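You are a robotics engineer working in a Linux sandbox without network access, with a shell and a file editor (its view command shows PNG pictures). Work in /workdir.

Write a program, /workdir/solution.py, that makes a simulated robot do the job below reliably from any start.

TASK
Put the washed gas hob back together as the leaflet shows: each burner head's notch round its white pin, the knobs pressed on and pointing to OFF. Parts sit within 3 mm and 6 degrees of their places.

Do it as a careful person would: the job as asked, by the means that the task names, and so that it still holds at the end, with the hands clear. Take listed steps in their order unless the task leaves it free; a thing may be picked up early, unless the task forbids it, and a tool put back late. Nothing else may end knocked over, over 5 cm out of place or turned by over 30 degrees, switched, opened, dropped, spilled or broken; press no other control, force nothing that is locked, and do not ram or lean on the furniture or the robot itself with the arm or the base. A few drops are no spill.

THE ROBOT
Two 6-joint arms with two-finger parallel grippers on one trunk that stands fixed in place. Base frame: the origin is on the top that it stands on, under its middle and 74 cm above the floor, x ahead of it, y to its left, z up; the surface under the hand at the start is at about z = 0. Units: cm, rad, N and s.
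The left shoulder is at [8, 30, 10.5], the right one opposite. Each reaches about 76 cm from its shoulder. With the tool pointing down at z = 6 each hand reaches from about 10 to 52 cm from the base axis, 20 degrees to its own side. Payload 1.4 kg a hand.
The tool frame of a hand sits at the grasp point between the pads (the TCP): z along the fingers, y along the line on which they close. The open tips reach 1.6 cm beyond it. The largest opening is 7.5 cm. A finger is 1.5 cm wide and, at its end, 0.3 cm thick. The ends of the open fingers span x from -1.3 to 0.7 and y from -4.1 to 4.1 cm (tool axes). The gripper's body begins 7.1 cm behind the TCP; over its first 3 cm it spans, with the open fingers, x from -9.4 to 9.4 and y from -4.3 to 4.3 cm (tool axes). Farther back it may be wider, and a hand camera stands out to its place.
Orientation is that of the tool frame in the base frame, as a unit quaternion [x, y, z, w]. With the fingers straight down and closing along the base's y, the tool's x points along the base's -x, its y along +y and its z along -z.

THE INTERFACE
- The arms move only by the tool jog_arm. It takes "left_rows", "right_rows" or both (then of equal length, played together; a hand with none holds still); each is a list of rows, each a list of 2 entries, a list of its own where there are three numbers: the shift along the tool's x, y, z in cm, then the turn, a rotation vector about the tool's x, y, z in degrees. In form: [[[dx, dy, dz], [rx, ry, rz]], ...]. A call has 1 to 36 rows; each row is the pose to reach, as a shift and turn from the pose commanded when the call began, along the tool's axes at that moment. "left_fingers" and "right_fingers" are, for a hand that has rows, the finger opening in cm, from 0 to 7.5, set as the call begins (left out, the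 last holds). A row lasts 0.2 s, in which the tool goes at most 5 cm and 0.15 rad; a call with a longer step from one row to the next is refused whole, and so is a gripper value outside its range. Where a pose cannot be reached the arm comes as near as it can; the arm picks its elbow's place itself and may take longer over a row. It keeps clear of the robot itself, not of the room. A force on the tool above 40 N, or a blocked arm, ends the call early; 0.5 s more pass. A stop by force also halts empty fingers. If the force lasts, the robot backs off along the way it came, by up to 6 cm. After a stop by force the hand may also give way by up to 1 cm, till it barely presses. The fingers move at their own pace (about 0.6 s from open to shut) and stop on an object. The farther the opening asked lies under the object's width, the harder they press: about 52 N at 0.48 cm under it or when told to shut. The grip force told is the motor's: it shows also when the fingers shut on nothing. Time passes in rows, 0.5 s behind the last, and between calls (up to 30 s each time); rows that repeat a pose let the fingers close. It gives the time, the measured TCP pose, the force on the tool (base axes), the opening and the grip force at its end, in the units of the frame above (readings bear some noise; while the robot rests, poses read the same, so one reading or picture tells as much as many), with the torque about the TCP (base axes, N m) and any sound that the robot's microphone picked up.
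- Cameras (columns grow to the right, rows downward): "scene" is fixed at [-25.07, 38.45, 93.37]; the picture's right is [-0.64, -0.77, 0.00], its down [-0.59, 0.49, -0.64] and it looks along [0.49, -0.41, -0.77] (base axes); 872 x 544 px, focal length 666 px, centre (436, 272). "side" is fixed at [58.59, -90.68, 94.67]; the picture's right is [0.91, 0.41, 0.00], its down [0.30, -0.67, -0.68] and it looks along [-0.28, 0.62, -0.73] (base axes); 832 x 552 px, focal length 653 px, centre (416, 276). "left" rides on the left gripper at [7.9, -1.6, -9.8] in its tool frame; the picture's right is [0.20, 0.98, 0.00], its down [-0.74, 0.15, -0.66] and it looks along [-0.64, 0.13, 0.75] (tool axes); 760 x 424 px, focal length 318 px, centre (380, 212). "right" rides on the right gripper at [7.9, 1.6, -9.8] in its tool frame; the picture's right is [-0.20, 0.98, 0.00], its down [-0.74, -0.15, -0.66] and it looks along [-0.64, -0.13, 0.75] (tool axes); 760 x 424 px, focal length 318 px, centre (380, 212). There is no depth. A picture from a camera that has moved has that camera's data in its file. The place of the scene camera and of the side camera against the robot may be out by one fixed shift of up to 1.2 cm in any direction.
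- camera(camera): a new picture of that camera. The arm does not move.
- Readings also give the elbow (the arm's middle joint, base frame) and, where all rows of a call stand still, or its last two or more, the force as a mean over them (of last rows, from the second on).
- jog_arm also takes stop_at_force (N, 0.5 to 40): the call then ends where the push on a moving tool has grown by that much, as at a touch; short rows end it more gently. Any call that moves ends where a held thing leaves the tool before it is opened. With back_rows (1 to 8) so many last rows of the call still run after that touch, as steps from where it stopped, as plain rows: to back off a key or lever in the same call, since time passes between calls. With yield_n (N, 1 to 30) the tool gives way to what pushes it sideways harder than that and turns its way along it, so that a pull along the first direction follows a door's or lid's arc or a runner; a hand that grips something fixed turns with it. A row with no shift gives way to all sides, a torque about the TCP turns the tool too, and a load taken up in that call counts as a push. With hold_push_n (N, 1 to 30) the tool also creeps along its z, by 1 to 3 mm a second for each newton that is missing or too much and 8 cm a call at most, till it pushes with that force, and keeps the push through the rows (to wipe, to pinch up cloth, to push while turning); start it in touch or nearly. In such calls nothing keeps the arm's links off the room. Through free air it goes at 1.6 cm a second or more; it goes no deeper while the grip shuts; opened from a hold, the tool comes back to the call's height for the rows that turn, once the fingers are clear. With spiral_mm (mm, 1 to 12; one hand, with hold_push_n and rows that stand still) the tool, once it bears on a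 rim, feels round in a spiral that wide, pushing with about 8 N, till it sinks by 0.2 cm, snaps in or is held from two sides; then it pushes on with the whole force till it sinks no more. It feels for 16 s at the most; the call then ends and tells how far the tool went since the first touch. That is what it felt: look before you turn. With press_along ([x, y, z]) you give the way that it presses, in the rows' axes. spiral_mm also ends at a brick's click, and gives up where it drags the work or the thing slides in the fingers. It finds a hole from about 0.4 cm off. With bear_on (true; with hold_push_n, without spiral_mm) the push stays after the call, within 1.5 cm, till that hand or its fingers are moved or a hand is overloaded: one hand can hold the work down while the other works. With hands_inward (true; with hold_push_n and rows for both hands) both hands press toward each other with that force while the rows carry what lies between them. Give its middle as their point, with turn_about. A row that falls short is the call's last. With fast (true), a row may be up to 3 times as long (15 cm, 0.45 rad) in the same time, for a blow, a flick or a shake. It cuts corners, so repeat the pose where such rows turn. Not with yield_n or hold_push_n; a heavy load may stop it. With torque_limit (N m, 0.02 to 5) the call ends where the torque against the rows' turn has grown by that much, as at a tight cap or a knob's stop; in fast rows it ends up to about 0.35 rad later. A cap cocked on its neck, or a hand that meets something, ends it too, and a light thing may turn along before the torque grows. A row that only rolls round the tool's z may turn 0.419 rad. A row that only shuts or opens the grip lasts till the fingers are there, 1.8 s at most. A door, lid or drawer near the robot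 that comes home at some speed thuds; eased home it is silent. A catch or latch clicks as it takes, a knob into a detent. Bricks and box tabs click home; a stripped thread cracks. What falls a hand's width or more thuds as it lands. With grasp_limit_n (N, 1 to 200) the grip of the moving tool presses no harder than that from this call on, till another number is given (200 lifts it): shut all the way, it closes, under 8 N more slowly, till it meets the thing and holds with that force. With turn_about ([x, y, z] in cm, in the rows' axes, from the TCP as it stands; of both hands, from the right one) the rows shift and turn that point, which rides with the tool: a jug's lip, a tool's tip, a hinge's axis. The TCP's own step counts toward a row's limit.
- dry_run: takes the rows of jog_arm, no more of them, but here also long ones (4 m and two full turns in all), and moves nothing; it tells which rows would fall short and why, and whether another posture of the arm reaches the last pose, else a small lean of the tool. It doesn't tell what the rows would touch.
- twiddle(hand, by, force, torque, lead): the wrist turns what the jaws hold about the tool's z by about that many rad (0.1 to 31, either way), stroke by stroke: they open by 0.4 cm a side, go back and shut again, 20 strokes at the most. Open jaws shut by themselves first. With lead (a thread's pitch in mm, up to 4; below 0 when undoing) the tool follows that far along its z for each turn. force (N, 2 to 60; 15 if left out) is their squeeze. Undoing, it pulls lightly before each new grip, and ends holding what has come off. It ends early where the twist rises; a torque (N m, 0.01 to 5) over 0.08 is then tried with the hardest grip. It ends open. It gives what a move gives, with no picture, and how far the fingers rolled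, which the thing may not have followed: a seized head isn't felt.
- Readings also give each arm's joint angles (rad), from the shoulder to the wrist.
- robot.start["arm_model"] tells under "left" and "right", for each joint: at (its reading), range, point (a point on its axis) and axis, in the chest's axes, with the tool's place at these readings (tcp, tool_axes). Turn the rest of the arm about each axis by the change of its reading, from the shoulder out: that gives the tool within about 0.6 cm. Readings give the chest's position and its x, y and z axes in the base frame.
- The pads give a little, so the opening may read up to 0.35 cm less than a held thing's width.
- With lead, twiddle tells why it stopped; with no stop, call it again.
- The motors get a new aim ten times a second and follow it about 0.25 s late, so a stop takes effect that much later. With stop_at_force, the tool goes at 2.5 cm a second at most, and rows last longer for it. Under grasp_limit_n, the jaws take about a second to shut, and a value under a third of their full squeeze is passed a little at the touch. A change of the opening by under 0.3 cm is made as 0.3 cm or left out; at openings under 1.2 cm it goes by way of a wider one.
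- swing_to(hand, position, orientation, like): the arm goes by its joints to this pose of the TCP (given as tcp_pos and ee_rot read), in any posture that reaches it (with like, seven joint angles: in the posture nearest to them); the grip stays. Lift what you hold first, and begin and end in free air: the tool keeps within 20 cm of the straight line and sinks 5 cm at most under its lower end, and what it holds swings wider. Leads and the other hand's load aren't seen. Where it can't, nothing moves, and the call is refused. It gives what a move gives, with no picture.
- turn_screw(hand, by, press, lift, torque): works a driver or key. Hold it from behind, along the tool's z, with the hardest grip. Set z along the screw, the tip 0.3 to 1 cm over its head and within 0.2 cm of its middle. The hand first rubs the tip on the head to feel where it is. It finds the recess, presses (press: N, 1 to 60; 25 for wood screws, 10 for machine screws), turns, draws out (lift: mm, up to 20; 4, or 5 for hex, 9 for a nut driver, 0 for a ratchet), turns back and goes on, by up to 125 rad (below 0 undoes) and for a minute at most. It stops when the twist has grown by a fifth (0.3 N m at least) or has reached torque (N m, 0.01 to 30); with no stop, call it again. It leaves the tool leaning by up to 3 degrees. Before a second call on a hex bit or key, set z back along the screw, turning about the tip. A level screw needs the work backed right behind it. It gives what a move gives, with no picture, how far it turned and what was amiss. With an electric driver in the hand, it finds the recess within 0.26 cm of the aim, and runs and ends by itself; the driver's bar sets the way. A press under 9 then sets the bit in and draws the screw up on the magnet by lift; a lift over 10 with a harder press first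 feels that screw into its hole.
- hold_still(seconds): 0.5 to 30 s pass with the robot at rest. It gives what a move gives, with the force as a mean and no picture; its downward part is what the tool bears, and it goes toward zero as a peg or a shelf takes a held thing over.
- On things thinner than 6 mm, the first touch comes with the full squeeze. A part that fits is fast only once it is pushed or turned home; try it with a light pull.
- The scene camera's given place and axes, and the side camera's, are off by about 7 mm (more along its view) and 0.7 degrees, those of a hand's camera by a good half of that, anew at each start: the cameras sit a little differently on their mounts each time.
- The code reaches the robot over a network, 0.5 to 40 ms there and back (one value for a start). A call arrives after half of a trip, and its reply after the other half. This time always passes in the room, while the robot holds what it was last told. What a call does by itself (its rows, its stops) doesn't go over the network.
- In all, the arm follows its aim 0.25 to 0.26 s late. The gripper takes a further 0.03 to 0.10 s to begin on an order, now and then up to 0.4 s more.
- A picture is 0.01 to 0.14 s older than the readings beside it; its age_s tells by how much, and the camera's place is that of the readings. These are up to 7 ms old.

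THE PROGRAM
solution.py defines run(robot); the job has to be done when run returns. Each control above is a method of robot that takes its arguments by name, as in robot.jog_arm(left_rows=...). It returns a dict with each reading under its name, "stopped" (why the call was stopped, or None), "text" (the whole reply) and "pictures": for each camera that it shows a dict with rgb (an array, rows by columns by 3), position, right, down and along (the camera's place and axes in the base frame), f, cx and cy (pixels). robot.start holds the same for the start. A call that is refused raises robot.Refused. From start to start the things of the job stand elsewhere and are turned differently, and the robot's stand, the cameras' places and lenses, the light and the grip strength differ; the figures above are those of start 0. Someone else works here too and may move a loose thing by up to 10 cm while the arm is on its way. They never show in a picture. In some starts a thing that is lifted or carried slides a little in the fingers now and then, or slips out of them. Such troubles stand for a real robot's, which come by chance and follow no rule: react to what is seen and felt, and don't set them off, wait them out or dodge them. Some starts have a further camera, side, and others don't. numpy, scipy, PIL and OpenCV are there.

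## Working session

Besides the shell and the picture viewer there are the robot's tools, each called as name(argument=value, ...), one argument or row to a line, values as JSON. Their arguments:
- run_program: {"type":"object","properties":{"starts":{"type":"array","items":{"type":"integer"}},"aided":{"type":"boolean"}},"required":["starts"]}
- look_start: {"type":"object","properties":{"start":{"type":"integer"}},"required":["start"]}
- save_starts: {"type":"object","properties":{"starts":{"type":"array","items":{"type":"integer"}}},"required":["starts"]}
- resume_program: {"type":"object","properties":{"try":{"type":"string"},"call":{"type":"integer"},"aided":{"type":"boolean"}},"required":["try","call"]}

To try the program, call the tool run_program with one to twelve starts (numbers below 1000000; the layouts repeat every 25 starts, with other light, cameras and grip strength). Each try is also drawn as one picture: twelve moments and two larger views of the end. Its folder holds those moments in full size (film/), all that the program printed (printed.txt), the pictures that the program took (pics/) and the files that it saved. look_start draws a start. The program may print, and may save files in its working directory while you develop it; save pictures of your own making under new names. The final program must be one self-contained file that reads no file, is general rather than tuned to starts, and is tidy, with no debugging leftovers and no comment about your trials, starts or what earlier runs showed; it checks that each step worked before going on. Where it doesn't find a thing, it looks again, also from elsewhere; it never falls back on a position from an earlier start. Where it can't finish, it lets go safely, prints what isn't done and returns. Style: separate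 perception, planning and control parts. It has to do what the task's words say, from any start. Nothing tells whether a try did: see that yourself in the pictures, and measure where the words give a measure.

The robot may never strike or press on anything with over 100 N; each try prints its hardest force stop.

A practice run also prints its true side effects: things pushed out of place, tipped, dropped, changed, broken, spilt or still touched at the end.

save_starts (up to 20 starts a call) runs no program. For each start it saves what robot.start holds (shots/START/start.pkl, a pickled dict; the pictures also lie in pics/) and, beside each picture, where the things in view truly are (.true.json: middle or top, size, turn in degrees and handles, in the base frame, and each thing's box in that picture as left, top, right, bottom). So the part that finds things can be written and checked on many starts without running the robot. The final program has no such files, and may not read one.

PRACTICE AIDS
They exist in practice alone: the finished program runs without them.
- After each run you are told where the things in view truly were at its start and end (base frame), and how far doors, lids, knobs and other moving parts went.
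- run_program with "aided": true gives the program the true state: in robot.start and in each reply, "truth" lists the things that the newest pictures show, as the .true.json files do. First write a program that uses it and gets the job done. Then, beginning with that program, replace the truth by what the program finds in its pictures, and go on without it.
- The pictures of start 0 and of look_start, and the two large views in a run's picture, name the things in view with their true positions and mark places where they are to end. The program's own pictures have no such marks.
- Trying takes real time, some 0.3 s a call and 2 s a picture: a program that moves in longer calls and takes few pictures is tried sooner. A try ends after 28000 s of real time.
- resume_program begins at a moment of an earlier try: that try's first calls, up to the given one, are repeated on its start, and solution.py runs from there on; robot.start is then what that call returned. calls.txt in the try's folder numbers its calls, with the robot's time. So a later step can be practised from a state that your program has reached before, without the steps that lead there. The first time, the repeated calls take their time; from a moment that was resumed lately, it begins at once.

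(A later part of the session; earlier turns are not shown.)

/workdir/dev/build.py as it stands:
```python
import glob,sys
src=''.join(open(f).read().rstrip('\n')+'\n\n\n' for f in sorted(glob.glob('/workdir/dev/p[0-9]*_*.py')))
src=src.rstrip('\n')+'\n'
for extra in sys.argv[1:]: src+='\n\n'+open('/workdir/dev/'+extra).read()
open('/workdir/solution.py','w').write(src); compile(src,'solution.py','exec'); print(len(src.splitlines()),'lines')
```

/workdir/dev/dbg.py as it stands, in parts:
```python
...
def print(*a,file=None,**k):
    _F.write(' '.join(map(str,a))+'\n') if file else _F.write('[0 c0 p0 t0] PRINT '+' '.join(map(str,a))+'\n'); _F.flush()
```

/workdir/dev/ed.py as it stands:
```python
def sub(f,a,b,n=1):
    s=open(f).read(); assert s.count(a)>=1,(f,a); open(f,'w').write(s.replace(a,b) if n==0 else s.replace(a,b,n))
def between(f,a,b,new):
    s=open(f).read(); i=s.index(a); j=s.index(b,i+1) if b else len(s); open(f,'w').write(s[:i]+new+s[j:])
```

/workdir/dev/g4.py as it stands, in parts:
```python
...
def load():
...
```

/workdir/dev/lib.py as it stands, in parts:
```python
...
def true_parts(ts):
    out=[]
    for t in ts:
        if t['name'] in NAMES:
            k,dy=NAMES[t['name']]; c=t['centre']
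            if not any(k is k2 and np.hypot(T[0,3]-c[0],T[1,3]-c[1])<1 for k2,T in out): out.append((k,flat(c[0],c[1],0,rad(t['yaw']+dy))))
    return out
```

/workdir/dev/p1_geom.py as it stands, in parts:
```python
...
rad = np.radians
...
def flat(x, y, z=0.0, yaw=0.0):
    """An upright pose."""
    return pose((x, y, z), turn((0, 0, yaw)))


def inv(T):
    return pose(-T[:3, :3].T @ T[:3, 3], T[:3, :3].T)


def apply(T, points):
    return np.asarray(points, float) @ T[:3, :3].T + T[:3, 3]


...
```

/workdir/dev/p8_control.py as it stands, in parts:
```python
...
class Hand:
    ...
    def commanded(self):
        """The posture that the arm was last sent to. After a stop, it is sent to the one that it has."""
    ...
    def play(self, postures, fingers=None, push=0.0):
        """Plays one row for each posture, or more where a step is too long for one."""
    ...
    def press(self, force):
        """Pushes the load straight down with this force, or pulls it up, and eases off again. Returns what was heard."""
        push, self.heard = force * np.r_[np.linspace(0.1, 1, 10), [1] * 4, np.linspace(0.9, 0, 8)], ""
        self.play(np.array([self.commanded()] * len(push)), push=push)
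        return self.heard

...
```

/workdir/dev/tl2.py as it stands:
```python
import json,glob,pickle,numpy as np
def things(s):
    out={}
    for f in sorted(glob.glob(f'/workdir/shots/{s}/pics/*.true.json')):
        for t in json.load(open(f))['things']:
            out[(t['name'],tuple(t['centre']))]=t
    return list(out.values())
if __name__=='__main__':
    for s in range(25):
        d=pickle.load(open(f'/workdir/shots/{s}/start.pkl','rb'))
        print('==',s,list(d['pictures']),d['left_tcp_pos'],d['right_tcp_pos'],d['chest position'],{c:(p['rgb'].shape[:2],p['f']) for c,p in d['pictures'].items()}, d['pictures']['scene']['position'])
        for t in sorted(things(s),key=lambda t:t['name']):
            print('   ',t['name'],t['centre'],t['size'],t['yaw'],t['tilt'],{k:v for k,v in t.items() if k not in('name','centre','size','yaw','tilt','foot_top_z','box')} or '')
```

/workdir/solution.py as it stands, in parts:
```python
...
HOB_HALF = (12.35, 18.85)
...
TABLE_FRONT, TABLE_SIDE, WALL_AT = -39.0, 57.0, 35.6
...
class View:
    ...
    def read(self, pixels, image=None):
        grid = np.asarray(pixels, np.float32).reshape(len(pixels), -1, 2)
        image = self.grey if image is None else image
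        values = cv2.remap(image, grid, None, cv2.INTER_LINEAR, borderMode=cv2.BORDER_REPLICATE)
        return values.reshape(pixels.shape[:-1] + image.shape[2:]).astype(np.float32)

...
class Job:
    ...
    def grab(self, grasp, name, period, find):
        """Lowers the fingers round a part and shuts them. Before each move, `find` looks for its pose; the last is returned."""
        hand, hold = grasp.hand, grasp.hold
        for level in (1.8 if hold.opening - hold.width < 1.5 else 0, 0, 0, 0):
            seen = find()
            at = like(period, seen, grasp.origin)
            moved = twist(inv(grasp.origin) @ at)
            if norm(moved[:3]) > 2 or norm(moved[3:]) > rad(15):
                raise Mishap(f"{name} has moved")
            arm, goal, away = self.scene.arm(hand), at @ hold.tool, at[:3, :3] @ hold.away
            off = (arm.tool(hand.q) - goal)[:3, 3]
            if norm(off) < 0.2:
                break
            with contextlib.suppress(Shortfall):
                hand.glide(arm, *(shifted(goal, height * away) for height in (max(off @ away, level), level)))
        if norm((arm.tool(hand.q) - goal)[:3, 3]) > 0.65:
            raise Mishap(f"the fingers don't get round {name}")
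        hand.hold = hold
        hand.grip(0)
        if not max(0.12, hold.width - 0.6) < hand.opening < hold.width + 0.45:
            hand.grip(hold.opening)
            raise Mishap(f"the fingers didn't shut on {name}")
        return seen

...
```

```bash
cd /workdir/dev; grep -n "TABLE_SIDE\|TABLE_FRONT\|WALL_AT" p*_*.py | cut -c1-170 | head -20; sed -n 262,318p p7_plan.py; cat lib.py | head -50
```

```text
p2_models.py:12:TABLE_FRONT, TABLE_SIDE, WALL_AT = -39.0, 57.0, 35.6
p2_models.py:181:WALL = Shape([Block.box((WALL_AT, 60), (-150, 150), (-5, 90)), Block.box((WALL_AT - 2.3, 60), (-150, 150), (9, 13))])
p6_scene.py:141:        return (x > TABLE_FRONT) & (x < WALL_AT - 1) & ((x < -HOB_HALF[0] - 1) | (np.abs(y) > HOB_HALF[1] + 1))
p6_scene.py:188:                and apply(inv(self.hob.pose), T[:3, 3])[0] > TABLE_FRONT)
p7_plan.py:383:    room = np.min([room, x - TABLE_FRONT - kind.radius, TABLE_SIDE - np.abs(y) - kind.radius], axis=0)
p9_job.py:94:        grid = np.array(list(itertools.product(np.arange(TABLE_FRONT + 1, 33, 3.0), np.arange(-63, 64, 3.0), [1 - HOB_TOP])))


def obstacles(scene, hand, without=None):
    """What a hand has to keep clear of while the other arm waits."""
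    waiting = next(scene.arm(other).body(parked(other), pad=1.5) for other in scene.hands.values() if other is not hand)
    return scene.things(without) + [(STANDS, scene.hob.pose), (WALL, scene.hob.pose), (waiting, np.eye(4)), (MAST, np.eye(4))]


def planner_for(scene, hand, opening=None, without=None):
    load = (hand.load, hand.held) if hand.load else None
    return Planner(scene.arm(hand), obstacles(scene, hand, without), hand.opening if opening is None else opening, load)


def outlooks(scene, hand):
    """Postures from which a hand overlooks the table, and its camera's poses there."""
    arm = scene.arm(hand)
    postures = Planner(arm, obstacles(scene, hand) + [(BACKDROP, scene.hob.pose)]).lookouts()
    return postures, arm.tool(postures) @ hand.mount


def exposure(scene, camera, part):
    """The share of a part's rim that nothing known hides from a camera."""
    a = np.linspace(0, 2 * np.pi, 12, endpoint=False)
    rays = apply(part.pose, np.c_[np.cos(a), np.sin(a), 0 * a] * part.kind.radius + 0.3 * UP) - camera[:3, 3]
    return np.all([shape.entry(T, camera[:3, 3], rays) > 1 for shape, T in scene.things(part, False)], axis=0).mean()


def close_looks(scene, part, busy):
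    """Hands and postures to look at a part from close by, the best first. `busy` is the hand last in use."""
    grid = itertools.product(rad(range(0, 360, 20)), rad(range(-20, 51, 10)), (0, 3.5, 7, 11, 15), (9, 11.5, 15))
    heading, lean, short, z = np.array(list(grid)).T
    middle, options = part.pose[:3, 3], []
    rim = middle + turns(2, rad(range(0, 360, 60)))[:, 0] * (part.kind.radius + 1)
    tools = poses(middle + np.c_[-short * np.cos(heading), -short * np.sin(heading), z], tool_axes(heading, lean))
    for hand in scene.hands.values():
        planner, cameras = planner_for(scene, hand, 7.5), tools @ hand.mount
        postures, worth = planner.arm.solve(tools)[0], prospect(cameras, np.r_[rim, [middle] * 3]).mean(1)
        costs = planner.rate(tools, least=1.5) + (hand is not busy) + 0.15 * norm(postures - hand.q)
        costs += np.where(worth > 0.3, 6 * (1 - worth) + 0.3 * norm(cameras[:, :3, 3] - middle), np.inf)
        options += [(costs[i] + 6 * (1 - exposure(scene, cameras[i], part)), hand, postures[i])
                    for i in np.argsort(costs)[:25] if np.isfinite(costs[i])]
    return [option[1:] for option in sorted(options, key=lambda option: option[0])]


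class Grasp:
    """A plan to take a part that lies at `origin` with a hold, and to bring it to `goal`."""

    def __init__(self, hand, hold, origin, goal, cost):
        self.hand, self.hold, self.origin, self.goal, self.cost = hand, hold, origin, goal, cost


def failure_costs(hand, tools, failed):
    """For each column of tool poses, a cost for being like those that have failed before."""
    unlike = [np.square((tools - T)[..., :3, :] * (2, 2, 2, 0.3)).sum((2, 3)) for other, T in failed if other is hand]
    return 3 * sum((np.exp(-each).sum(0) for each in unlike), np.zeros(tools.shape[1]))


import json,pickle,glob,sys,os,time
PARTS=sorted(glob.glob('/workdir/dev/p[0-9]*_*.py'))
for _f in PARTS: exec(compile(open(_f).read(),_f,'exec'))
from dv import loadpic,crops,zoom,overlay
from tl2 import things as true_things
np.set_printoptions(suppress=True,linewidth=200,precision=2)
def start(n): return pickle.load(open(f'/workdir/shots/{n}/start.pkl','rb'))
NAMES={'spill ring':(RING,0),'pan support':(SUPPORT,45),'hob knob':(KNOB,90),'large burner head':(HEADS['large'],-90),'small burner head':(HEADS['small'],-90),'large burner cap':(CAPS['large'],0),'small burner cap':(CAPS['small'],0)}
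def true_parts(ts):
    out=[]
    for t in ts:
        if t['name'] in NAMES:
            k,dy=NAMES[t['name']]; c=t['centre']
            if not any(k is k2 and np.hypot(T[0,3]-c[0],T[1,3]-c[1])<1 for k2,T in out): out.append((k,flat(c[0],c[1],0,rad(t['yaw']+dy))))
    return out
```

```bash
cd /workdir/dev; cat > s46.py <<'E'
from lib import *
H=pickle.load(open('hobs.pkl','rb'))
print(type(H), len(H))
for n in range(25):
    ts=[]
    for f in glob.glob(f'/workdir/shots/{n}/pics/*.true.json'):
        j=json.load(open(f)); ts+= j if isinstance(j,list) else j.get('things',[])
    hob=[t for t in ts if 'hob' in t['name'] and 'knob' not in t['name']]
    h=hob[0]; T=flat(*h['centre'][:2],0,rad(h['yaw']))
    P=np.array([apply(inv(T),p[:3,3]) for k,p in true_parts(ts)])
    print(n,h['name'],h['centre'],h['yaw'],len(P),P.min(0)[:2],P.max(0)[:2])
E
./py s46.py 2>&1 | tail -30
```

```text
<class 'dict'> 25
0 hob leaflet [63.8, -23.9, 13.3] -92.0 10 [-48.42 -48.35] [40.98 -8.8 ]
Traceback (most recent call last):
  File "/workdir/dev/s46.py", line 9, in <module>
    h=hob[0]; T=flat(*h['centre'][:2],0,rad(h['yaw']))
      ~~~^^^
IndexError: list index out of range
```

```bash
cd /workdir/dev; cat > s46.py <<'E'
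from lib import *
H=pickle.load(open('hobs.pkl','rb'))
for n in range(25):
    ts=[]
    for f in glob.glob(f'/workdir/shots/{n}/pics/*.true.json'):
        j=json.load(open(f)); ts+= j if isinstance(j,list) else j.get('things',[])
    T=H[n] if np.shape(H[n])==(4,4) else flat(H[n][0],H[n][1],0,H[n][-1])
    tp=true_parts(ts)
    P=np.array([apply(inv(T),p[:3,3]) for k,p in tp])
    print(n,T[:2,3],len(P),P.min(0)[:2],P.max(0)[:2], max(abs(p[1])+k.radius for p,(k,_) in zip(P,tp)).round(1))
E
./py s46.py 2>&1 | tail -30
```

```text
Traceback (most recent call last):
AttributeError: 'tuple' object has no attribute 'shape'

During handling of the above exception, another exception occurred:

Traceback (most recent call last):
  File "/workdir/dev/s46.py", line 7, in <module>
    T=H[n] if np.shape(H[n])==(4,4) else flat(H[n][0],H[n][1],0,H[n][-1])
              ~~~~~~~~^^^^^^
ValueError: setting an array element with a sequence. The requested array has an inhomogeneous shape after 1 dimensions. The detected shape was (2,) + inhomogeneous part.
```

```bash
cd /workdir/dev; sed -i 's/    T=H\[n\] if.*/    T=[e for e in H[n] if np.shape(e)==(4,4)][0]/' s46.py; ./py s46.py 2>&1 | tail -30
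```

```text
0 [ 38.31 -21.  ] 10 [-23.48 -42.16] [18.45 45.76] 52.7
1 [ 38.3 -21. ] 10 [-29.62 -47.3 ] [18.27 49.3 ] 56.2
2 [ 38.26 -20.97] 10 [-31.44 -43.63] [17.77 46.  ] 52.9
3 [ 38.29 -21.07] 10 [-31.06 -47.07] [13.48 47.69] 54.6
4 [33.28 34.  ] 10 [-32.64 -46.12] [12.95 51.7 ] 58.6
5 [ 38.29 -26.03] 10 [-32.37 -45.61] [14.69 45.75] 52.5
6 [ 38.32 -21.01] 10 [-27.22 -44.4 ] [ 6.8  47.42] 54.3
7 [ 38.32 -26.03] 10 [-36.78 -46.15] [ 2.41 47.54] 54.4
8 [ 38.29 -21.08] 10 [-20.74 -48.41] [18.23 45.19] 55.3
9 [34.92 -9.02] 10 [-24.1  -45.16] [16.7  49.94] 56.8
10 [ 38.32 -21.06] 10 [-24.03 -45.34] [ 2.1  46.65] 53.5
11 [38.32 38.89] 10 [-21.77 -48.08] [ 4.51 46.82] 55.0
12 [ 38.27 -21.04] 10 [-23.56 -45.88] [16.29 47.63] 54.5
13 [ 38.31 -21.08] 10 [-34.37 -43.29] [16.33 43.58] 50.2
14 [ 33.23 -25.99] 10 [-25.34 -47.21] [17.97 49.19] 56.1
15 [ 38.37 -20.99] 10 [-30.62 -48.01] [16.53 50.64] 57.5
16 [34.84 -8.96] 10 [-23.54 -46.16] [21.09 51.86] 58.8
17 [38.36 38.91] 10 [-28.96 -43.77] [18.52 51.07] 58.0
18 [38.28 38.92] 10 [-29.45 -48.3 ] [16.46 48.19] 55.2
19 [ 38.28 -26.02] 10 [-24.65 -46.45] [16.7  46.27] 53.3
20 [ 38.27 -21.05] 9 [-23.48 -45.55] [ 7.76 48.94] 55.8
21 [ 38.26 -21.03] 10 [-27.06 -46.07] [ 4.94 47.13] 54.0
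22 [33.3  33.91] 10 [-21.22 -45.7 ] [ 9.97 47.29] 54.2
23 [ 33.29 -26.05] 10 [-31.88 -47.55] [ 5.19 45.75] 54.5
24 [ 38.31 -21.01] 10 [-26.39 -47.89] [11.63 49.6 ] 56.5
```

```bash
cd /workdir/dev; cat > /tmp/e.py <<'E'
from ed import *
sub('p6_scene.py',"""        return (x > TABLE_FRONT) & (x < WALL_AT - 1) & ((x < -HOB_HALF[0] - 1) | (np.abs(y) > HOB_HALF[1] + 1))""",
"""        beside_hob = (x < -HOB_HALF[0] - 1) | (np.abs(y) > HOB_HALF[1] + 1)
        return beside_hob & (x > TABLE_FRONT) & (x < WALL_AT - 1) & (np.abs(y) < TABLE_SIDE + 10)""")
sub('p8_control.py',"""        self.play(np.array([self.commanded()] * len(push)), push=push)
        return self.heard""","""        with contextlib.suppress(Shortfall):
            self.play(np.array([self.commanded()] * len(push)), push=push)
        return self.heard""")
E
PYTHONPATH=. ./py /tmp/e.py; python3 build.py dbg.py; mkdir -p bak/v8; cp p*_*.py bak/v8/; ./py -c "import ast;ast.parse(open('/workdir/solution.py').read())"
```

```text
2699 lines
```

run_program(
  starts=[60,61,38,39,40,46,47,48],
  aided=true,
)

```text
start 60: the program ran to its end; ended at 795 s after 435 calls; force stops 0; side effects: none; picture: runs/026_start60/film.png
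truly, at the start (base frame, cm): spill ring middle [39.5, 3.9, 0.9], turned -113.0 degrees; large burner head middle [15.8, -8.0, 1.3], turned -168.0 degrees; large burner cap middle [14.3, -20.3, 0.8], turned -13.0 degrees; pan support middle [22.0, 25.6, 3.1], turned 66.0 degrees; spill ring middle [40.3, -47.6, 0.9], turned -64.0 degrees; small burner head middle [22.6, -40.2, 1.3], turned 156.0 degrees; small burner cap middle [25.6, 1.3, 0.8], turned -125.0 degrees; pan support middle [40.4, -66.4, 3.1], turned 171.0 degrees; hob knob middle [21.9, -26.9, 1.5], turned -114.0 degrees; hob knob middle [14.4, -45.8, 1.5], turned 88.0 degrees; new spray plate middle [39.5, 50.5, 0.8], turned -90.0 degrees; bearing ring middle [28.5, -81.0, 0.5], turned -90.0 degrees; bearing ring middle [28.5, -88.5, 0.5], turned -90.0 degrees; thumb nut middle [36.5, -85.0, 0.9], turned -90.0 degrees; spray head leaflet middle [56.4, 65.5, 13.3], turned -90.0 degrees; end plug middle [44.1, -80.7, 1.0], turned -65.0 degrees
truly, at the end (base frame, cm): spill ring middle [42.0, -11.5, 5.9], turned -141.0 degrees; large burner head middle [42.0, -11.4, 7.5], turned -89.0 degrees; large burner cap middle [41.9, -11.4, 8.9], turned -102.0 degrees; pan support middle [41.9, -11.5, 8.1], turned 0.0 degrees; spill ring middle [42.0, -30.4, 5.9], turned -39.0 degrees; small burner head middle [42.0, -30.5, 7.5], turned -90.0 degrees; small burner cap middle [42.0, -30.4, 8.9], turned 155.0 degrees; pan support middle [42.1, -30.3, 8.1], turned -178.0 degrees; hob knob middle [29.7, -15.0, 6.7], turned -90.0 degrees; hob knob middle [29.7, -27.0, 6.7], turned -90.0 degrees; clamping knob middle [18.5, 51.5, 0.9], turned -90.0 degrees; limescaled spray plate middle [28.5, 50.5, 0.8],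 turned -90.0 degrees

start 61: the program ran to its end; ended at 799 s after 458 calls; force stops 1, the hardest at 44 N; side effects: none; picture: runs/026_start61/film.png
truly, at the start (base frame, cm): spill ring middle [42.8, 65.3, 0.9], turned 168.0 degrees; large burner head middle [27.7, 68.7, 1.3], turned -45.0 degrees; large burner cap middle [22.6, 35.5, 0.8], turned 119.0 degrees; pan support middle [38.2, 85.7, 3.1], turned -66.0 degrees; spill ring middle [36.9, 11.5, 0.9], turned -163.0 degrees; small burner head middle [16.6, 21.1, 1.3], turned 45.0 degrees; small burner cap middle [19.0, 69.0, 0.8], turned -98.0 degrees; pan support middle [37.5, -9.2, 3.1], turned -90.0 degrees; hob knob middle [18.9, 44.9, 1.5], turned -47.0 degrees; hob knob middle [16.6, 54.7, 1.5], turned -167.0 degrees; end plug middle [44.1, -27.8, 1.0], turned -115.0 degrees; thumb nut middle [36.5, -25.0, 0.9], turned -90.0 degrees; end plug middle [44.1, -20.7, 1.0], turned -65.0 degrees; bearing ring middle [28.5, -28.5, 0.5], turned -90.0 degrees; bearing ring middle [28.5, -21.0, 0.5], turned -90.0 degrees; hob leaflet middle [64.3, 37.5, 13.3], turned -89.0 degrees
truly, at the end (base frame, cm): spill ring middle [42.0, 48.4, 5.9], turned 152.0 degrees; large burner head middle [42.1, 48.5, 7.5], turned -91.0 degrees; large burner cap middle [42.2, 48.5, 8.9], turned 171.0 degrees; pan support middle [42.0, 48.5, 8.1], turned -90.0 degrees; spill ring middle [41.9, 29.5, 5.9], turned -148.0 degrees; small burner head middle [42.0, 29.6, 7.5], turned -91.0 degrees; small burner cap middle [41.9, 29.5, 8.9], turned -159.0 degrees; pan support middle [42.1, 29.4, 8.1], turned -90.0 degrees; hob knob middle [29.7, 33.0, 6.7], turned -90.0 degrees; hob knob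 middle [29.7, 45.0, 6.7], turned -91.0 degrees; bearing ring middle [28.5, -28.5, 0.5], turned -90.0 degrees; wash arm middle [27.0, -55.0, 1.2], turned -90.0 degrees; bearing ring middle [28.5, -21.0, 0.5], turned -90.0 degrees; thumb nut middle [36.5, -25.0, 0.9], turned -90.0 degrees; end plug middle [44.1, -27.8, 1.0], turned -115.0 degrees

start 38: the program ran to its end; ended at 848 s after 462 calls; force stops 0; side effects: none; picture: runs/026_start38/film.png
truly, at the start (base frame, cm): spill ring middle [38.5, 7.8, 0.9], turned -8.0 degrees; large burner head middle [23.0, -21.9, 1.3], turned 61.0 degrees; large burner cap middle [19.4, -40.9, 0.8], turned 96.0 degrees; pan support middle [54.6, 11.0, 3.1], turned 171.0 degrees; spill ring middle [33.6, -46.4, 0.9], turned 103.0 degrees; small burner head middle [4.0, -44.5, 1.3], turned 163.0 degrees; small burner cap middle [32.8, 22.5, 0.8], turned 125.0 degrees; pan support middle [15.5, -64.4, 3.1], turned -12.0 degrees; hob knob middle [15.7, 3.4, 1.5], turned 118.0 degrees; hob knob middle [45.0, -60.5, 1.5], turned 138.0 degrees; new spray plate middle [39.5, 50.5, 0.8], turned -90.0 degrees; limescaled spray plate middle [28.5, 50.5, 0.8], turned -90.0 degrees; bearing ring middle [28.5, -81.0, 0.5], turned -90.0 degrees; clamping knob middle [18.5, 51.5, 0.9], turned -90.0 degrees; thumb nut middle [36.5, -85.0, 0.9], turned -90.0 degrees; bearing ring middle [28.5, -88.5, 0.5], turned -90.0 degrees
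truly, at the end (base frame, cm): spill ring middle [41.9, -30.5, 5.9], turned -31.0 degrees; large burner head middle [41.9, -11.5, 7.5], turned -90.0 degrees; large burner cap middle [41.9, -11.5, 8.9], turned -165.0 degrees; pan support middle [42.0, -11.6, 8.1], turned -180.0 degrees; spill ring middle [41.9, -11.5, 5.9], turned 132.0 degrees; small burner head middle [41.9, -30.5, 7.5], turned -89.0 degrees; small burner cap middle [41.9, -30.5, 8.9], turned 65.0 degrees; pan support middle [41.9, -30.5, 8.1], turned 0.0 degrees; hob knob middle [29.7, -15.0, 6.7], turned -90.0 degrees; hob knob middle [29.7, -27.0, 6.7], turned -90.0 degrees; clamping knob middle [18.5, 51.5, 0.9], turned -90.0 degrees; limescaled spray plate middle [28.5, 50.5, 0.8], turned -90.0 degrees; new spray plate middle [39.5, 50.5, 0.8], turned -90.0 degrees

start 39: the program ran to its end; ended at 782 s after 470 calls; force stops 0; side effects: none; picture: runs/026_start39/film.png
truly, at the start (base frame, cm): spill ring middle [37.3, 3.9, 0.9], turned -103.0 degrees; large burner head middle [7.9, -15.1, 1.3], turned -43.0 degrees; large burner cap middle [7.9, -45.4, 0.8], turned -29.0 degrees; pan support middle [41.5, 23.2, 3.1], turned 80.0 degrees; spill ring middle [51.2, -58.5, 0.9], turned 55.0 degrees; small burner head middle [16.4, -30.4, 1.3], turned -140.0 degrees; small burner cap middle [15.0, -5.6, 0.8], turned 37.0 degrees; pan support middle [26.8, -73.2, 3.1], turned -172.0 degrees; hob knob middle [17.2, -20.6, 1.5], turned 167.0 degrees; hob knob middle [18.7, -60.5, 1.5], turned -55.0 degrees; hob leaflet middle [58.4, -25.9, 13.3], turned -88.0 degrees; new spray plate middle [34.5, 45.5, 0.8], turned -90.0 degrees; limescaled spray plate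 middle [23.5, 45.5, 0.8], turned -90.0 degrees; spray head leaflet middle [51.4, 60.5, 13.3], turned -90.0 degrees; clamping knob middle [13.5, 46.5, 0.9], turned -90.0 degrees
truly, at the end (base frame, cm): spill ring middle [36.9, -16.4, 5.9], turned -151.0 degrees; large burner head middle [37.0, -16.4, 7.5], turned -91.0 degrees; large burner cap middle [37.0, -16.4, 8.9], turned 101.0 degrees; pan support middle [37.0, -16.4, 8.1], turned 90.0 degrees; spill ring middle [36.9, -35.5, 5.9], turned 91.0 degrees; small burner head middle [37.1, -35.6, 7.5], turned -90.0 degrees; small burner cap middle [37.0, -35.6, 8.9], turned -53.0 degrees; pan support middle [37.0, -35.6, 8.1], turned -179.0 degrees; hob knob middle [24.7, -32.0, 6.7], turned -90.0 degrees; hob knob middle [24.7, -20.0, 6.7], turned -90.0 degrees; clamping knob middle [13.5, 46.5, 0.9], turned -90.0 degrees; limescaled spray plate middle [23.5, 45.5, 0.8], turned -90.0 degrees; new spray plate middle [34.5, 45.5, 0.8], turned -90.0 degrees; spray guard middle [13.5, 74.0, 1.3], turned -90.0 degrees; scrap tray middle [31.0, 74.0, 1.3], turned -90.0 degrees; spray head leaflet middle [51.4, 60.5, 13.3], turned -90.0 degrees

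start 40: the program ran to its end; ended at 1027 s after 552 calls; force stops 0; side effects: none; picture: runs/026_start40/film.png
truly, at the start (base frame, cm): spill ring middle [54.8, 6.1, 0.9], turned -58.0 degrees; large burner head middle [34.8, 15.3, 1.3], turned -45.0 degrees; large burner cap middle [7.9, -60.8, 0.8], turned 147.0 degrees; pan support middle [50.3, 29.7, 3.1], turned 158.0 degrees; spill ring middle [37.0, -51.2, 0.9], turned 36.0 degrees; small burner head middle [21.9, -52.7, 1.3], turned 99.0 degrees; small burner cap middle [15.1, 0.5, 0.8], turned -42.0 degrees; pan support middle [36.8, -69.0, 3.1], turned -9.0 degrees; hob knob middle [15.8, -15.9, 1.5], turned -128.0 degrees; hob knob middle [21.8, -34.1, 1.5], turned -34.0 degrees; hob leaflet middle [61.5, -31.0, 13.3], turned -91.0 degrees; new spray plate middle [39.5, 50.5, 0.8], turned -90.0 degrees; limescaled spray plate middle [28.5, 50.5, 0.8], turned -90.0 degrees; spray head leaflet middle [56.4, 65.5, 13.3], turned -90.0 degrees
truly, at the end (base frame, cm): spill ring middle [42.1, -11.5, 5.9], turned -88.0 degrees; large burner head middle [42.0, -11.4, 7.5], turned -91.0 degrees; large burner cap middle [42.0, -11.3, 8.9], turned 80.0 degrees; pan support middle [42.2, -11.6, 8.1], turned 89.0 degrees; spill ring middle [41.9, -30.5, 5.9], turned 130.0 degrees; small burner head middle [41.9, -30.5, 7.5], turned -90.0 degrees; small burner cap middle [41.9, -30.5, 8.9], turned -103.0 degrees; pan support middle [42.0, -30.6, 8.1], turned 1.0 degrees; hob knob middle [29.7, -27.0, 6.7], turned -89.0 degrees; hob knob middle [29.7, -15.0, 6.7], turned -90.0 degrees; limescaled spray plate middle [28.5, 50.5, 0.8], turned -90.0 degrees; new spray plate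 middle [39.5, 50.5, 0.8], turned -90.0 degrees; spray guard middle [18.5, 79.0, 1.3], turned -90.0 degrees

start 46: the program ran to its end; ended at 771 s after 424 calls; force stops 0; side effects: none; picture: runs/026_start46/film.png
truly, at the start (base frame, cm): spill ring middle [29.9, 5.3, 0.9], turned 169.0 degrees; large burner head middle [11.2, -17.1, 1.3], turned -76.0 degrees; large burner cap middle [21.1, -48.3, 0.8], turned 109.0 degrees; pan support middle [42.0, 26.1, 3.1], turned 157.0 degrees; spill ring middle [38.0, -48.0, 0.9], turned -110.0 degrees; small burner head middle [11.5, -58.6, 1.3], turned -81.0 degrees; small burner cap middle [25.0, 16.6, 0.8], turned -75.0 degrees; pan support middle [43.2, -67.1, 3.1], turned 135.0 degrees; hob knob middle [42.7, 0.7, 1.5], turned -36.0 degrees; hob knob middle [12.4, -39.5, 1.5], turned 23.0 degrees; new spray plate middle [39.5, 50.5, 0.8], turned -90.0 degrees; limescaled spray plate middle [28.5, 50.5, 0.8], turned -90.0 degrees; bearing ring middle [28.5, -81.0, 0.5], turned -90.0 degrees; clamping knob middle [18.5, 51.5, 0.9], turned -90.0 degrees; thumb nut middle [36.5, -85.0, 0.9], turned -90.0 degrees; bearing ring middle [28.5, -88.5, 0.5], turned -90.0 degrees
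truly, at the end (base frame, cm): spill ring middle [41.9, -30.5, 5.9], turned 99.0 degrees; large burner head middle [41.9, -11.4, 7.5], turned -90.0 degrees; large burner cap middle [41.9, -11.4, 8.9], turned -151.0 degrees; pan support middle [42.2, -11.6, 8.1], turned 90.0 degrees; spill ring middle [42.0, -11.5, 5.9], turned -77.0 degrees; small burner head middle [42.0, -30.5, 7.5], turned -90.0 degrees; small burner cap middle [42.0, -30.5, 8.9], turned -146.0 degrees; pan support middle [41.9, -30.7, 8.1], turned -91.0 degrees; hob knob middle [29.7, -15.0, 6.7], turned -91.0 degrees; hob knob middle [29.7, -27.0, 6.7], turned -90.0 degrees; clamping knob middle [18.5, 51.5, 0.9], turned -90.0 degrees; limescaled spray plate middle [28.5, 50.5, 0.8], turned -90.0 degrees; new spray plate middle [39.5, 50.5, 0.8], turned -90.0 degrees; spray guard middle [18.5, 79.0, 1.3], turned -90.0 degrees

start 47: the program ran to its end; ended at 763 s after 399 calls; force stops 0; side effects: none; picture: runs/026_start47/film.png
truly, at the start (base frame, cm): spill ring middle [36.3, 59.6, 0.9], turned 172.0 degrees; large burner head middle [18.5, 61.6, 1.3], turned 2.0 degrees; large burner cap middle [40.1, 9.3, 0.8], turned 5.0 degrees; pan support middle [41.7, 81.2, 3.1], turned -20.0 degrees; spill ring middle [22.1, -11.8, 0.9], turned -88.0 degrees; small burner head middle [12.1, 9.1, 1.3], turned 66.0 degrees; small burner cap middle [23.6, 79.5, 0.8], turned -41.0 degrees; pan support middle [43.3, -5.1, 3.1], turned -97.0 degrees; hob knob middle [25.2, 60.0, 1.5], turned -74.0 degrees; hob knob middle [15.8, 41.0, 1.5], turned -149.0 degrees; end plug middle [39.1, -32.8, 1.0], turned -115.0 degrees; end plug middle [39.1, -25.7, 1.0], turned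 -65.0 degrees; thumb nut middle [31.5, -30.0, 0.9], turned -90.0 degrees; hob leaflet middle [58.6, 38.1, 13.3], turned -89.0 degrees; bearing ring middle [23.5, -26.0, 0.5], turned -90.0 degrees; bearing ring middle [23.5, -33.5, 0.5], turned -90.0 degrees
truly, at the end (base frame, cm): spill ring middle [36.9, 43.5, 5.9], turned 143.0 degrees; large burner head middle [36.9, 43.5, 7.5], turned -90.0 degrees; large burner cap middle [36.9, 43.5, 8.9], turned 76.0 degrees; pan support middle [37.0, 43.6, 8.1], turned 0.0 degrees; spill ring middle [37.0, 24.5, 5.9], turned -4.0 degrees; small burner head middle [37.1, 24.5, 7.5], turned -91.0 degrees; small burner cap middle [37.1, 24.6, 8.9], turned -120.0 degrees; pan support middle [37.0, 24.6, 8.1], turned -89.0 degrees; hob knob middle [24.7, 40.0, 6.7], turned -89.0 degrees; hob knob middle [24.7, 28.0, 6.7], turned -90.0 degrees; bearing ring middle [23.5, -33.5, 0.5], turned -90.0 degrees; bearing ring middle [23.5, -26.0, 0.5], turned -90.0 degrees; thumb nut middle [31.5, -30.0, 0.9], turned -90.0 degrees; wash arm middle [22.0, -60.0, 1.2], turned -90.0 degrees; end plug middle [39.1, -32.8, 1.0], turned -115.0 degrees; end plug middle [39.1, -25.7, 1.0], turned -65.0 degrees

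start 48: the program ran to its end; ended at 796 s after 433 calls; force stops 0; side effects: none; picture: runs/026_start48/film.png
truly, at the start (base frame, cm): spill ring middle [38.5, -0.5, 0.9], turned 12.0 degrees; large burner head middle [10.3, -7.7, 1.3], turned 84.0 degrees; large burner cap middle [1.4, -45.9, 0.8], turned -167.0 degrees; pan support middle [29.9, 19.7, 3.1], turned 117.0 degrees; spill ring middle [34.7, -54.8, 0.9], turned -121.0 degrees; small burner head middle [13.0, -41.2, 1.3], turned -54.0 degrees; small burner cap middle [12.2, -16.0, 0.8], turned 72.0 degrees; pan support middle [31.8, -73.6, 3.1], turned 94.0 degrees; hob knob middle [23.6, -1.4, 1.5], turned 67.0 degrees; hob knob middle [9.3, -55.2, 1.5], turned -55.0 degrees; hob leaflet middle [58.7, -25.6, 13.3], turned -87.0 degrees; new spray plate middle [34.5, 45.5, 0.8], turned -90.0 degrees; limescaled spray plate middle [23.5, 45.5, 0.8], turned -90.0 degrees; spray head leaflet middle [51.4, 60.5, 13.3], turned -90.0 degrees; clamping knob middle [13.5, 46.5, 0.9], turned -90.0 degrees
truly, at the end (base frame, cm): spill ring middle [36.9, -16.6, 5.9], turned -24.0 degrees; large burner head middle [36.9, -16.5, 7.5], turned -90.0 degrees; large burner cap middle [36.9, -16.5, 8.9], turned -8.0 degrees; pan support middle [37.0, -35.5, 8.1], turned 1.0 degrees; spill ring middle [37.0, -35.6, 5.9], turned -86.0 degrees; small burner head middle [37.1, -35.5, 7.5], turned -90.0 degrees; small burner cap middle [37.0, -35.5, 8.9], turned 20.0 degrees; pan support middle [36.8, -16.6, 8.1], turned 179.0 degrees; hob knob middle [24.7, -20.0, 6.7], turned -90.0 degrees; hob knob middle [24.7, -32.0, 6.7], turned -90.0 degrees; clamping knob middle [13.5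, 46.5, 0.9], turned -90.0 degrees; limescaled spray plate middle [23.5, 45.5, 0.8], turned -90.0 degrees; new spray plate middle [34.5, 45.5, 0.8], turned -90.0 degrees; spray guard middle [13.5, 74.0, 1.3], turned -90.0 degrees; scrap tray middle [31.0, 74.0, 1.3], turned -90.0 degrees; spray head leaflet middle [51.4, 60.5, 13.3], turned -90.0 degrees
```

```bash
cd /workdir/dev; ./sm 026; ./py s24.py 026 'support' 2>&1 | tail -30; W=170 ./tr 026_start61 'STOPPED|MISHAP|RECOVER|SOUND|pick|insert|PRINT' | head -60
```

```text
start38 t 848 ok 10  r20! r20.+ r15.+ r15v. r20! r15.+ r10.+ r20.+ r40.+ r25.+ l30.+ l25.+ r25v. r10.+
      [c55 p19 t73] MISHAP in pick the spill ring isn't seen in the fingers
      [c155 p47 t241] MISHAP in play the right arm was stopped (stopped in row 5 (right hand): the held thing left the tool; the command
start39 t 782 ok 10  r25.+ r15.+ r5.+ r0.+ r10.+ r10.+! r25..+ l35...+ r5.+ r10v. r0.+
      [c261 p80 t398] MISHAP in watch the pan support isn't where it was
start40 t 1027 ok 10  l35.+ r10! r10.+ r30! l135 l35.+ r10.+ r20! r10...+ r15.+ r25.+ l30...+ r5.+ r15.+
      [c113 p34 t154] MISHAP in play the right arm was stopped (stopped in row 6 (right hand): the held thing left the tool; the command
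      [c163 p48 t229] MISHAP in play the right arm was stopped (stopped in row 5 (right hand): the held thing left the tool; the command
      [c282 p81 t495] MISHAP in play the right arm was stopped (stopped in row 5 (right hand): the held thing left the tool; the command
start46 t 771 ok 10  r15.+ r15.+ r10.+ r10.+ r20.+ r25.+ l30..+ r30.+ r20v. r5.+ l10v. r5.+
start47 t 763 ok 10  l15.+ l15.+ l10.+ l15.+ l15.+ l30.+ l40....+ l25..+ l10.+ l5.+
start48 t 796 ok 10  r10.+ r15.+ r15.+ r0.+ r10.+ r10!! r10.+ r30..+ r25..+ r0.+ r0.+
      [c226 p69 t375] MISHAP in watch the small burner cap isn't where it was
      [c229 p70 t383] MISHAP in watch the small burner cap isn't where it was
start60 t 795 ok 10  r10.+ r20.+ r10! r15.+ r10.+ r10.!+ r15.+ r25.+ l35! r30..+ r5.+ r15.+
      [c105 p32 t164] MISHAP in watch the large burner head isn't where it was
      [c198 p59 t336] MISHAP in confirm the large burner cap doesn't sit right
      [c294 p88 t506] MISHAP in play the left arm was stopped (stopped in row 5 (left hand): the held thing left the tool; the commanded
start61 t 799 ok 10  l10.+ l20! l30.+ l25.+ l15.+ l20! l15! l25.+ l20.+ l25.+ l40..+ l5.+ l5v. l10.+
      [c81 p25 t110] MISHAP in watch the spill ring isn't where it was
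      [c204 p60 t324] MISHAP in pick the fingers don't get round the large burner cap
      [c216 p64 t345] MISHAP in play the left arm was stopped (stopped in row 17 (left hand): the force on the tool passed its limit at 
026_start38 small meas [-0.01 -0.01] true [0.   0.08] 0.08
026_start38 large meas [ 0.01 -0.05] true [ 0.14 -0.02] 0.14
026_start39 small meas [-0.06 -0.01] true [ 0.18 -0.1 ] 0.21
026_start39 large meas [-0.04  0.04] true [0.18 0.1 ] 0.20
026_start40 small meas [ 0.03 -0.01] true [ 0.   -0.13] 0.13
026_start40 large meas [ 0.1  -0.03] true [ 0.28 -0.13] 0.30
026_start46 large meas [ 0.14 -0.04] true [ 0.36 -0.07] 0.36
026_start46 small meas [-0.06 -0.13] true [ 0.06 -0.17] 0.18
026_start47 large meas [-0.04  0.08] true [0.12 0.19] 0.23
026_start47 small meas [0.02 0.01] true [0.11 0.19] 0.22
026_start48 small meas [-0.08  0.05] true [0.13 0.05] 0.14
026_start48 large meas [-0.18 -0.04] true [-0.08 -0.05] 0.09
026_start60 small meas [0.04 0.11] true [0.21 0.27] 0.34
026_start60 large meas [-0.04 -0.05] true [-0.    0.07] 0.07
026_start61 small meas [ 0.06 -0.05] true [ 0.18 -0.  ] 0.18
026_start61 large meas [-0.02  0.13] true [0.11 0.1 ] 0.15
ring 16 meas [-0.02  0.01] [0.07 0.05] true [0.06 0.07] [0.07 0.06] err [-0.07 -0.06] [0.06 0.05]
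head 16 meas [0.02 0.  ] [0.03 0.04] true [0.09 0.05] [0.06 0.07] err [-0.07 -0.04] [0.05 0.06]
cap 16 meas [0.05 0.02] [0.05 0.06] true [0.09 0.09] [0.1  0.07] err [-0.04 -0.06] [0.07 0.08]
support 16 meas [-0.01 -0.  ] [0.07 0.07] true [0.12 0.02] [0.11 0.12] err [-0.13 -0.02] [0.07 0.09]
knob 8 meas [0.   0.01] [0.02 0.01] true [0.12 0.06] [0.05 0.04] err [-0.11 -0.04] [0.05 0.04]
[64 c34 p12 t43] pick left cost 0.8 lean 10 at [ 0.02 -5.78  1.92] open 2.2
[98 c59 p19 t73] insert the small burner's spill ring
[143 c77 p24 t105] pick left cost 1.9 lean 20 at [-0.04  5.78  1.97] open 2.2
[152 c81 p25 t110] MISHAP in watch the spill ring isn't where it was
[0 c0 p0 t0] PRINT Trying again: the spill ring isn't where it was.
[152 c81 p25 t110] RECOVER left None w 2.16 at [36.86 65.93  6.16]
[181 c93 p29 t128] pick left cost 5.9 lean 30 at [0.39 5.78 1.91] open 2.2
[228 c113 p34 t160] insert the large burner's spill ring
[296 c134 p40 t199] pick left cost 0.9 lean 25 at [0.15 0.02 2.78] open 7.5
[315 c144 p43 t213] insert the large burner head
[379 c162 p48 t248] pick left cost 4.5 lean 15 at [0.08 0.12 2.71] open 6.6
[395 c172 p51 t263] insert the small burner head
[454 c190 p56 t300] pick left cost 4.8 lean 20 at [-0.04  0.    2.04] open 7.5
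[485 c204 p60 t324] MISHAP in pick the fingers don't get round the large burner cap
[0 c0 p0 t0] PRINT Trying again: the fingers don't get round the large burner cap.
[485 c204 p60 t324] RECOVER left None w 7.44 at [22.41 36.19  2.76]
[495 c207 p62 t326] pick left cost 7.2 lean 15 at [0.14 0.   1.98] open 6.7
[515 c216 p64 t345] RECOVER left None w 6.7 at [22.99 35.54  6.14]
[524 c220 p66 t347] pick left cost 8.1 lean 25 at [-0.16  0.    2.05] open 7.5
[560 c239 p71 t380] insert the large burner cap
[637 c261 p78 t418] pick left cost 0.8 lean 20 at [-0.04  0.    2.04] open 6.6
[655 c271 p81 t431] insert the small burner cap
[751 c292 p87 t475] pick left cost 1.6 lean 25 at [ 3.36 -0.    6.33] open 2.8
[774 c305 p90 t494] insert the small burner's pan support
[843 c325 p97 t534] pick left cost 7.6 lean 40 at [ 5.69 -0.    6.3 ] open 2.8
[858 c336 p100 t549] insert the large burner's pan support
[964 c361 p108 t610] pick left cost 0.6 lean 5 at [0.05 0.   3.02] open 3.1
[979 c372 p111 t624] insert the right knob
[1052 c384 p115 t661] SOUND heard: snap
[1088 c397 p120 t680] pick left cost 0.5 lean 5 at [-0.05  0.    3.02] open 3.1
[1133 c421 p125 t721] pick left cost 0.5 lean 10 at [0.02 0.   3.07] open 3.1
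[1154 c435 p129 t741] insert the left knob
[1212 c447 p133 t779] SOUND heard: snap
[1236 c455 p135 t794] RECOVER left None w 3.1 at [29.46 45.43 11.61]
```

```bash
cd /workdir/dev; cat s24.py; W=200 ./tr 026_start61 '.' 0 400 | grep -A14 'c204 p60' | head -40; grep -n "SUPPORT" p2_models.py; sed -n 1,60p p2_models.py
```

```text
from lib import *
import re
# per confirmed part: measured offset and true offset, both in the hob's frame
H=pickle.load(open('hobs.pkl','rb')); rows={}
for d in sorted(sum((glob.glob(f'/workdir/runs/{b}_*') for b in sys.argv[1].split(',')),[])):
    try: log,sn=pickle.load(open(d+'/log.pkl','rb'))
    except Exception: continue
    n=int(d.split('start')[1])%25; P=H[n][0]; last=None
    hob=[t for s in sn for t in (s['truth'] or []) if t['name'].endswith('hob')]
    for l in open(d+'/trace.txt'):
        m=re.match(r'\[\d+ c\d+ p(\d+).*?\]\s+inspect \((\S+) (\S+) (\S+)',l)
        if m: last=int(m[1]),np.array(m.groups()[1:],float)
        if 'CONFIRMED' in l:
            name=l.split('CONFIRMED ')[1].split(' (')[0]; seat=[s for st in STEPS for s in st if s.name==name][0]; p=last[0]
            if p>=len(sn) or not sn[p-1]['truth']: continue
            T=sn[p]['placed'][-1][1]; place=like(seat.kind.period,seat.pose,T) if seat.kind.period else flat(*seat.pose[:3,3],yaw_of(T))
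            meas=place[:3,:3]@last[1]
            c=[np.array(t['centre']) for t in sn[p-1]['truth'] if t['name'] in NAMES and NAMES[t['name']][0] is seat.kind]
            at=min(c,key=lambda e:norm(e[:2]-(P@seat.pose)[:2,3])); true=apply(inv(P),at)[:2]-seat.pose[:2,3]
            rows.setdefault(seat.kind.family,[]).append((*meas[:2],*true))
            if re.search(sys.argv[2],name): print(d[-11:],name[4:9],'meas',meas[:2],'true',true,'%.2f'%norm(true))
for f,r in rows.items():
    r=np.array(r); print(f,len(r),'meas',r[:,:2].mean(0),r[:,:2].std(0),'true',r[:,2:].mean(0),r[:,2:].std(0),'err',(r[:,:2]-r[:,2:]).mean(0),(r[:,:2]-r[:,2:]).std(0))
[485 c204 p60 t324] MISHAP in pick the fingers don't get round the large burner cap
[0 c0 p0 t0] PRINT Trying again: the fingers don't get round the large burner cap.
[485 c204 p60 t324] RECOVER left None w 7.44 at [22.41 36.19  2.76]
[487 c205 p60 t326] === serve the large burner cap rss 288 cpu 67
[495 c207 p62 t326] pick left cost 7.2 lean 15 at [0.14 0.   1.98] open 6.7
[505 c211 p63 t335]   watch large burner cap sc 0.88 n 82 sur 1.0 dbt 0.16 (22.54 36.11 -0.04 | -0.1 0.2 0.0) in tool (-2.73 -0.09 5.75 | 
[511 c214 p64 t341]   watch large burner cap sc 0.88 n 81 sur 1.5 dbt 0.15 (22.49 36.01 -0.19 | -0.3 0.2 0.1) in tool (-2.58 0.02 5.52 | -
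[515 c216 p64 t345] RECOVER left None w 6.7 at [22.99 35.54  6.14]
[517 c218 p64 t347] === serve the large burner cap rss 288 cpu 71
[524 c220 p66 t347] pick left cost 8.1 lean 25 at [-0.16  0.    2.05] open 7.5
[534 c224 p67 t357]   watch large burner cap sc 0.76 n 86 sur 0.8 dbt 0.14 (22.68 36.03 -0.05 | -0.2 -0.0 0.1) in tool (2.08 0.12 5.20 | -2
[540 c227 p68 t363]   watch large burner cap sc 0.61 n 86 sur 1.3 dbt 0.13 (22.69 35.98 0.05 | -0.3 -0.1 0.0) in tool (0.02 0.19 1.68 | -2
[546 c230 p69 t368]   watch large burner cap sc 0.62 n 87 sur 1.2 dbt 0.13 (22.67 36.01 0.07 | -0.2 -0.1 0.1) in tool (0.13 0.23 1.67 | -2
[551 c233 p70 t372]   watch large burner cap sc 0.62 n 87 sur 1.0 dbt 0.13 (22.67 36.05 0.05 | -0.2 -0.1 0.1) in tool (0.31 0.25 1.83 | -2
[560 c239 p71 t380]   held vs plan (0.14 0.01 0.09 | 0.2 -0.4 -0.2) width 5.68
[560 c239 p71 t380] insert the large burner cap
[567 c242 p72 t383]   gauge (-0.07 -0.59 2.55 | -0.9 -0.6 -1.3) lag [ 0.12 -0.43  0.19] w 5.66
184:SUPPORT = Kind("pan support", support_shape(), 6.15, np.pi / 2, 4.7, [(6.9, 0, 1.1, 1), (6.1, 1.1, 0, -1)], (6.5, 0.6))
193:KINDS = [RING, *HEADS.values(), *CAPS.values(), SUPPORT, KNOB]
# ======================================================================================
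# What the things look like
# ======================================================================================
# The hob's frame lies in the middle of its top, x towards the back (where OFF is), y to the left.
# A part's frame lies under its middle; x is a head's notch, a knob's mark or a support's prong.

HOB_TOP = 5.0
HOB_HALF = (12.35, 18.85)
BURNERS = {"large": (3.59, 9.5), "small": (3.59, -9.5)}
SPINDLES = [(-8.715, 6.0), (-8.715, -6.0)]
DOTS = [(x + dx, y + dy, r) for x, y in SPINDLES for dx, dy, r in ((0.21, 2.87, 0.42), (-2.135, 1.93, 0.236))]
TABLE_FRONT, TABLE_SIDE, WALL_AT = -39.0, 57.0, 35.6
FLANGE, FLANGE_TOP = 3.05, 0.44
CUP_TOP = 2.33
RING_TOP = 1.79
SPINDLE_TOP = 1.4
HEAD_BOTTOM, HEAD_TOP = 1.17, 2.57
CAP_BOTTOM, CAP_RIM, CAP_SEAT = 0.645, 1.31, 3.07
KNOB_BASE, KNOB_TOP = 1.28, 2.91
FINGER_TIP = 1.27
FINGER_LEVELS = [(FINGER_TIP, -0.52, 0.66, 0, 0.26), (-1.425, -2.62, 0.68, 0, 0.745), (-5.3, -6.49, 0.7, 0.36, 2.353)]


def hob_shape():
    shape, (hx, hy), z = Shape(), HOB_HALF, -0.16
    shape.solids.append(Block.box((-hx, hx), (-hy, hy), (-HOB_TOP, z)))
    for s in (1, -1):
        shape.line((s * hx, 0.5 - hy, z), (s * hx, hy - 0.5, z), 36, tag="rounded")
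        shape.line((0.5 - hx, s * hy, z), (hx - 0.5, s * hy, z), 24, tag="rounded")
    for at, outer, inner, pin in ((BURNERS["large"], 1.944, 1.43, 2.48), (BURNERS["small"], 1.345, 0.827, 1.88)):
        pin = (at[0] - pin, at[1])
        shape.solids += [Tube(FLANGE, 0, FLANGE_TOP, at=at), Tube(outer, 0, CUP_TOP, inner, at), Tube(0.246, 0, 2.9, at=pin)]
        shape.circle(FLANGE, 0, 36, at, tag="flange")
        shape.circle(FLANGE, FLANGE_TOP, 36, at, tag="flange")
        shape.circle(outer, CUP_TOP, 28, at, tag="cup")
        shape.circle(inner, CUP_TOP, 28, at, bright=1, tag="cup")
        shape.limb(outer, FLANGE_TOP, CUP_TOP, 5, at, tag="cup")
        shape.limb(0.246, FLANGE_TOP, 2.8, 6, pin, tag="pin")
    for at in SPINDLES:
        shape.solids.append(Tube(0.29, 0, SPINDLE_TOP - 0.12, at=at))
        shape.limb(0.29, 0.1, SPINDLE_TOP - 0.2, 7, at, 1, "spindle")
        shape.circle(0.29, 0, 8, at, 1, "spindle")
    for x, y, radius in DOTS:
        shape.circle(radius, 0.01, 14, (x, y), 1, "dot")
    return shape


def ring_shape():
    shape = Shape(dark=True)
    shape.solids += [Tube(5.82, 0, RING_TOP, 5.56), Tube(5.92, 0, 0.05, 3.16), Tube(5.7, 0, 0.28, 3.16)]
    shape.circle(5.92, 0, 64)
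    shape.circle(3.16, 0, 56)
    shape.circle(3.16, 0.28, 56)
    shape.circle(5.82, RING_TOP, 64, tag="rim")
    shape.circle(5.56, RING_TOP, 96, bright=1, tag="lip")
    shape.circle(5.465, 0.28, 48, bright=-1, tag="floor")
    shape.limb(5.874, 0.2, 1.6, 3)
    return shape
```

```bash
cd /workdir/dev; grep -n "STOPPED" /workdir/runs/026_start61/trace.txt | cut -c1-400; W=200 ./tr 026_start61 '.' 0 900 | grep -B12 'c204 p60 t324\] MISHAP' | head -40; cat > /tmp/x.py <<'E'
from lib import *
log,sn=pickle.load(open('/workdir/runs/026_start61/log.pkl','rb'))
for i in range(192,240):
    n,k,r=log[i]
    if isinstance(r,dict) and 'left_tcp_pos' in r: print(i+1,n,len(k.get('left_rows',[])),r['left_tcp_pos'],r['left_contact_force'],r['left_moment'],r['left_joint angles'],r['left_gripper_width'],r.get('stopped'))
E
PYTHONPATH=. ./py /tmp/x.py
```

```text
159:[515 c215 p64 t345] STOPPED jog_arm stopped in row 17 (left hand): the force on the tool passed its limit at 44 N (the readings are from after the stop); the commanded pose is now the measured one
[419 c178 p53 t276]   gauge (0.07 -0.06 1.64 | 0.1 -0.3 -0.2) lag [-0.08 -0.02 -0.04] w 4.41
[419 c178 p53 t276]   bear down 5
[437 c182 p54 t288]   gauge (-0.13 -0.04 0.14 | 0.1 0.4 -0.2) lag [0.13 0.04 0.25] w 4.41
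[449 c187 p55 t295]   inspect (-0.11 0.01 0.07 | 0.2 -0.2 -0.6)
[449 c187 p55 t295] CONFIRMED the small burner head (-0.03 0.00 0.00 | -0.0 0.0 -0.6)
[449 c187 p55 t295] === serve the large burner cap rss 288 cpu 65
[454 c190 p56 t300]   watch large burner cap sc 0.87 n 85 sur 0.1 dbt 3.05 (22.51 36.03 -0.01 | 0.0 0.1 0.1) in tool (-0.38 1.16 9.11 | -
[454 c190 p56 t300] pick left cost 4.8 lean 20 at [-0.04  0.    2.04] open 7.5
[458 c193 p57 t302]   watch large burner cap sc 0.77 n 86 sur 0.9 dbt 0.20 (22.66 35.97 -0.01 | -0.1 0.0 0.0) in tool (1.97 -0.14 5.82 | -
[467 c196 p58 t308]   watch large burner cap sc 0.65 n 86 sur 1.3 dbt 0.16 (22.65 36.01 -0.14 | -0.2 0.2 0.1) in tool (1.18 -0.06 3.14 | -
[475 c199 p59 t314]   watch large burner cap sc 0.66 n 86 sur 1.3 dbt 0.15 (22.62 36.01 -0.18 | -0.3 0.3 0.1) in tool (1.06 -0.09 3.03 | -
[481 c202 p60 t319]   watch large burner cap sc 0.67 n 86 sur 1.1 dbt 0.14 (22.63 35.97 -0.17 | -0.4 0.3 0.0) in tool (0.84 -0.16 2.87 | -
[485 c204 p60 t324] MISHAP in pick the fingers don't get round the large burner capTraceback (most recent call last):
  File "/tmp/x.py", line 1, in <module>
    from lib import *
  File "/workdir/dev/lib.py", line 3, in <module>
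    for _f in PARTS: exec(compile(open(_f).read(),_f,'exec'))
                     ~~~~^^^^^^^^^^^^^^^^^^^^^^^^^^^^^^^^^^^^
  File "/workdir/dev/p1_geom.py", line 6, in <module>
    import cv2
ModuleNotFoundError: No module named 'cv2'
```

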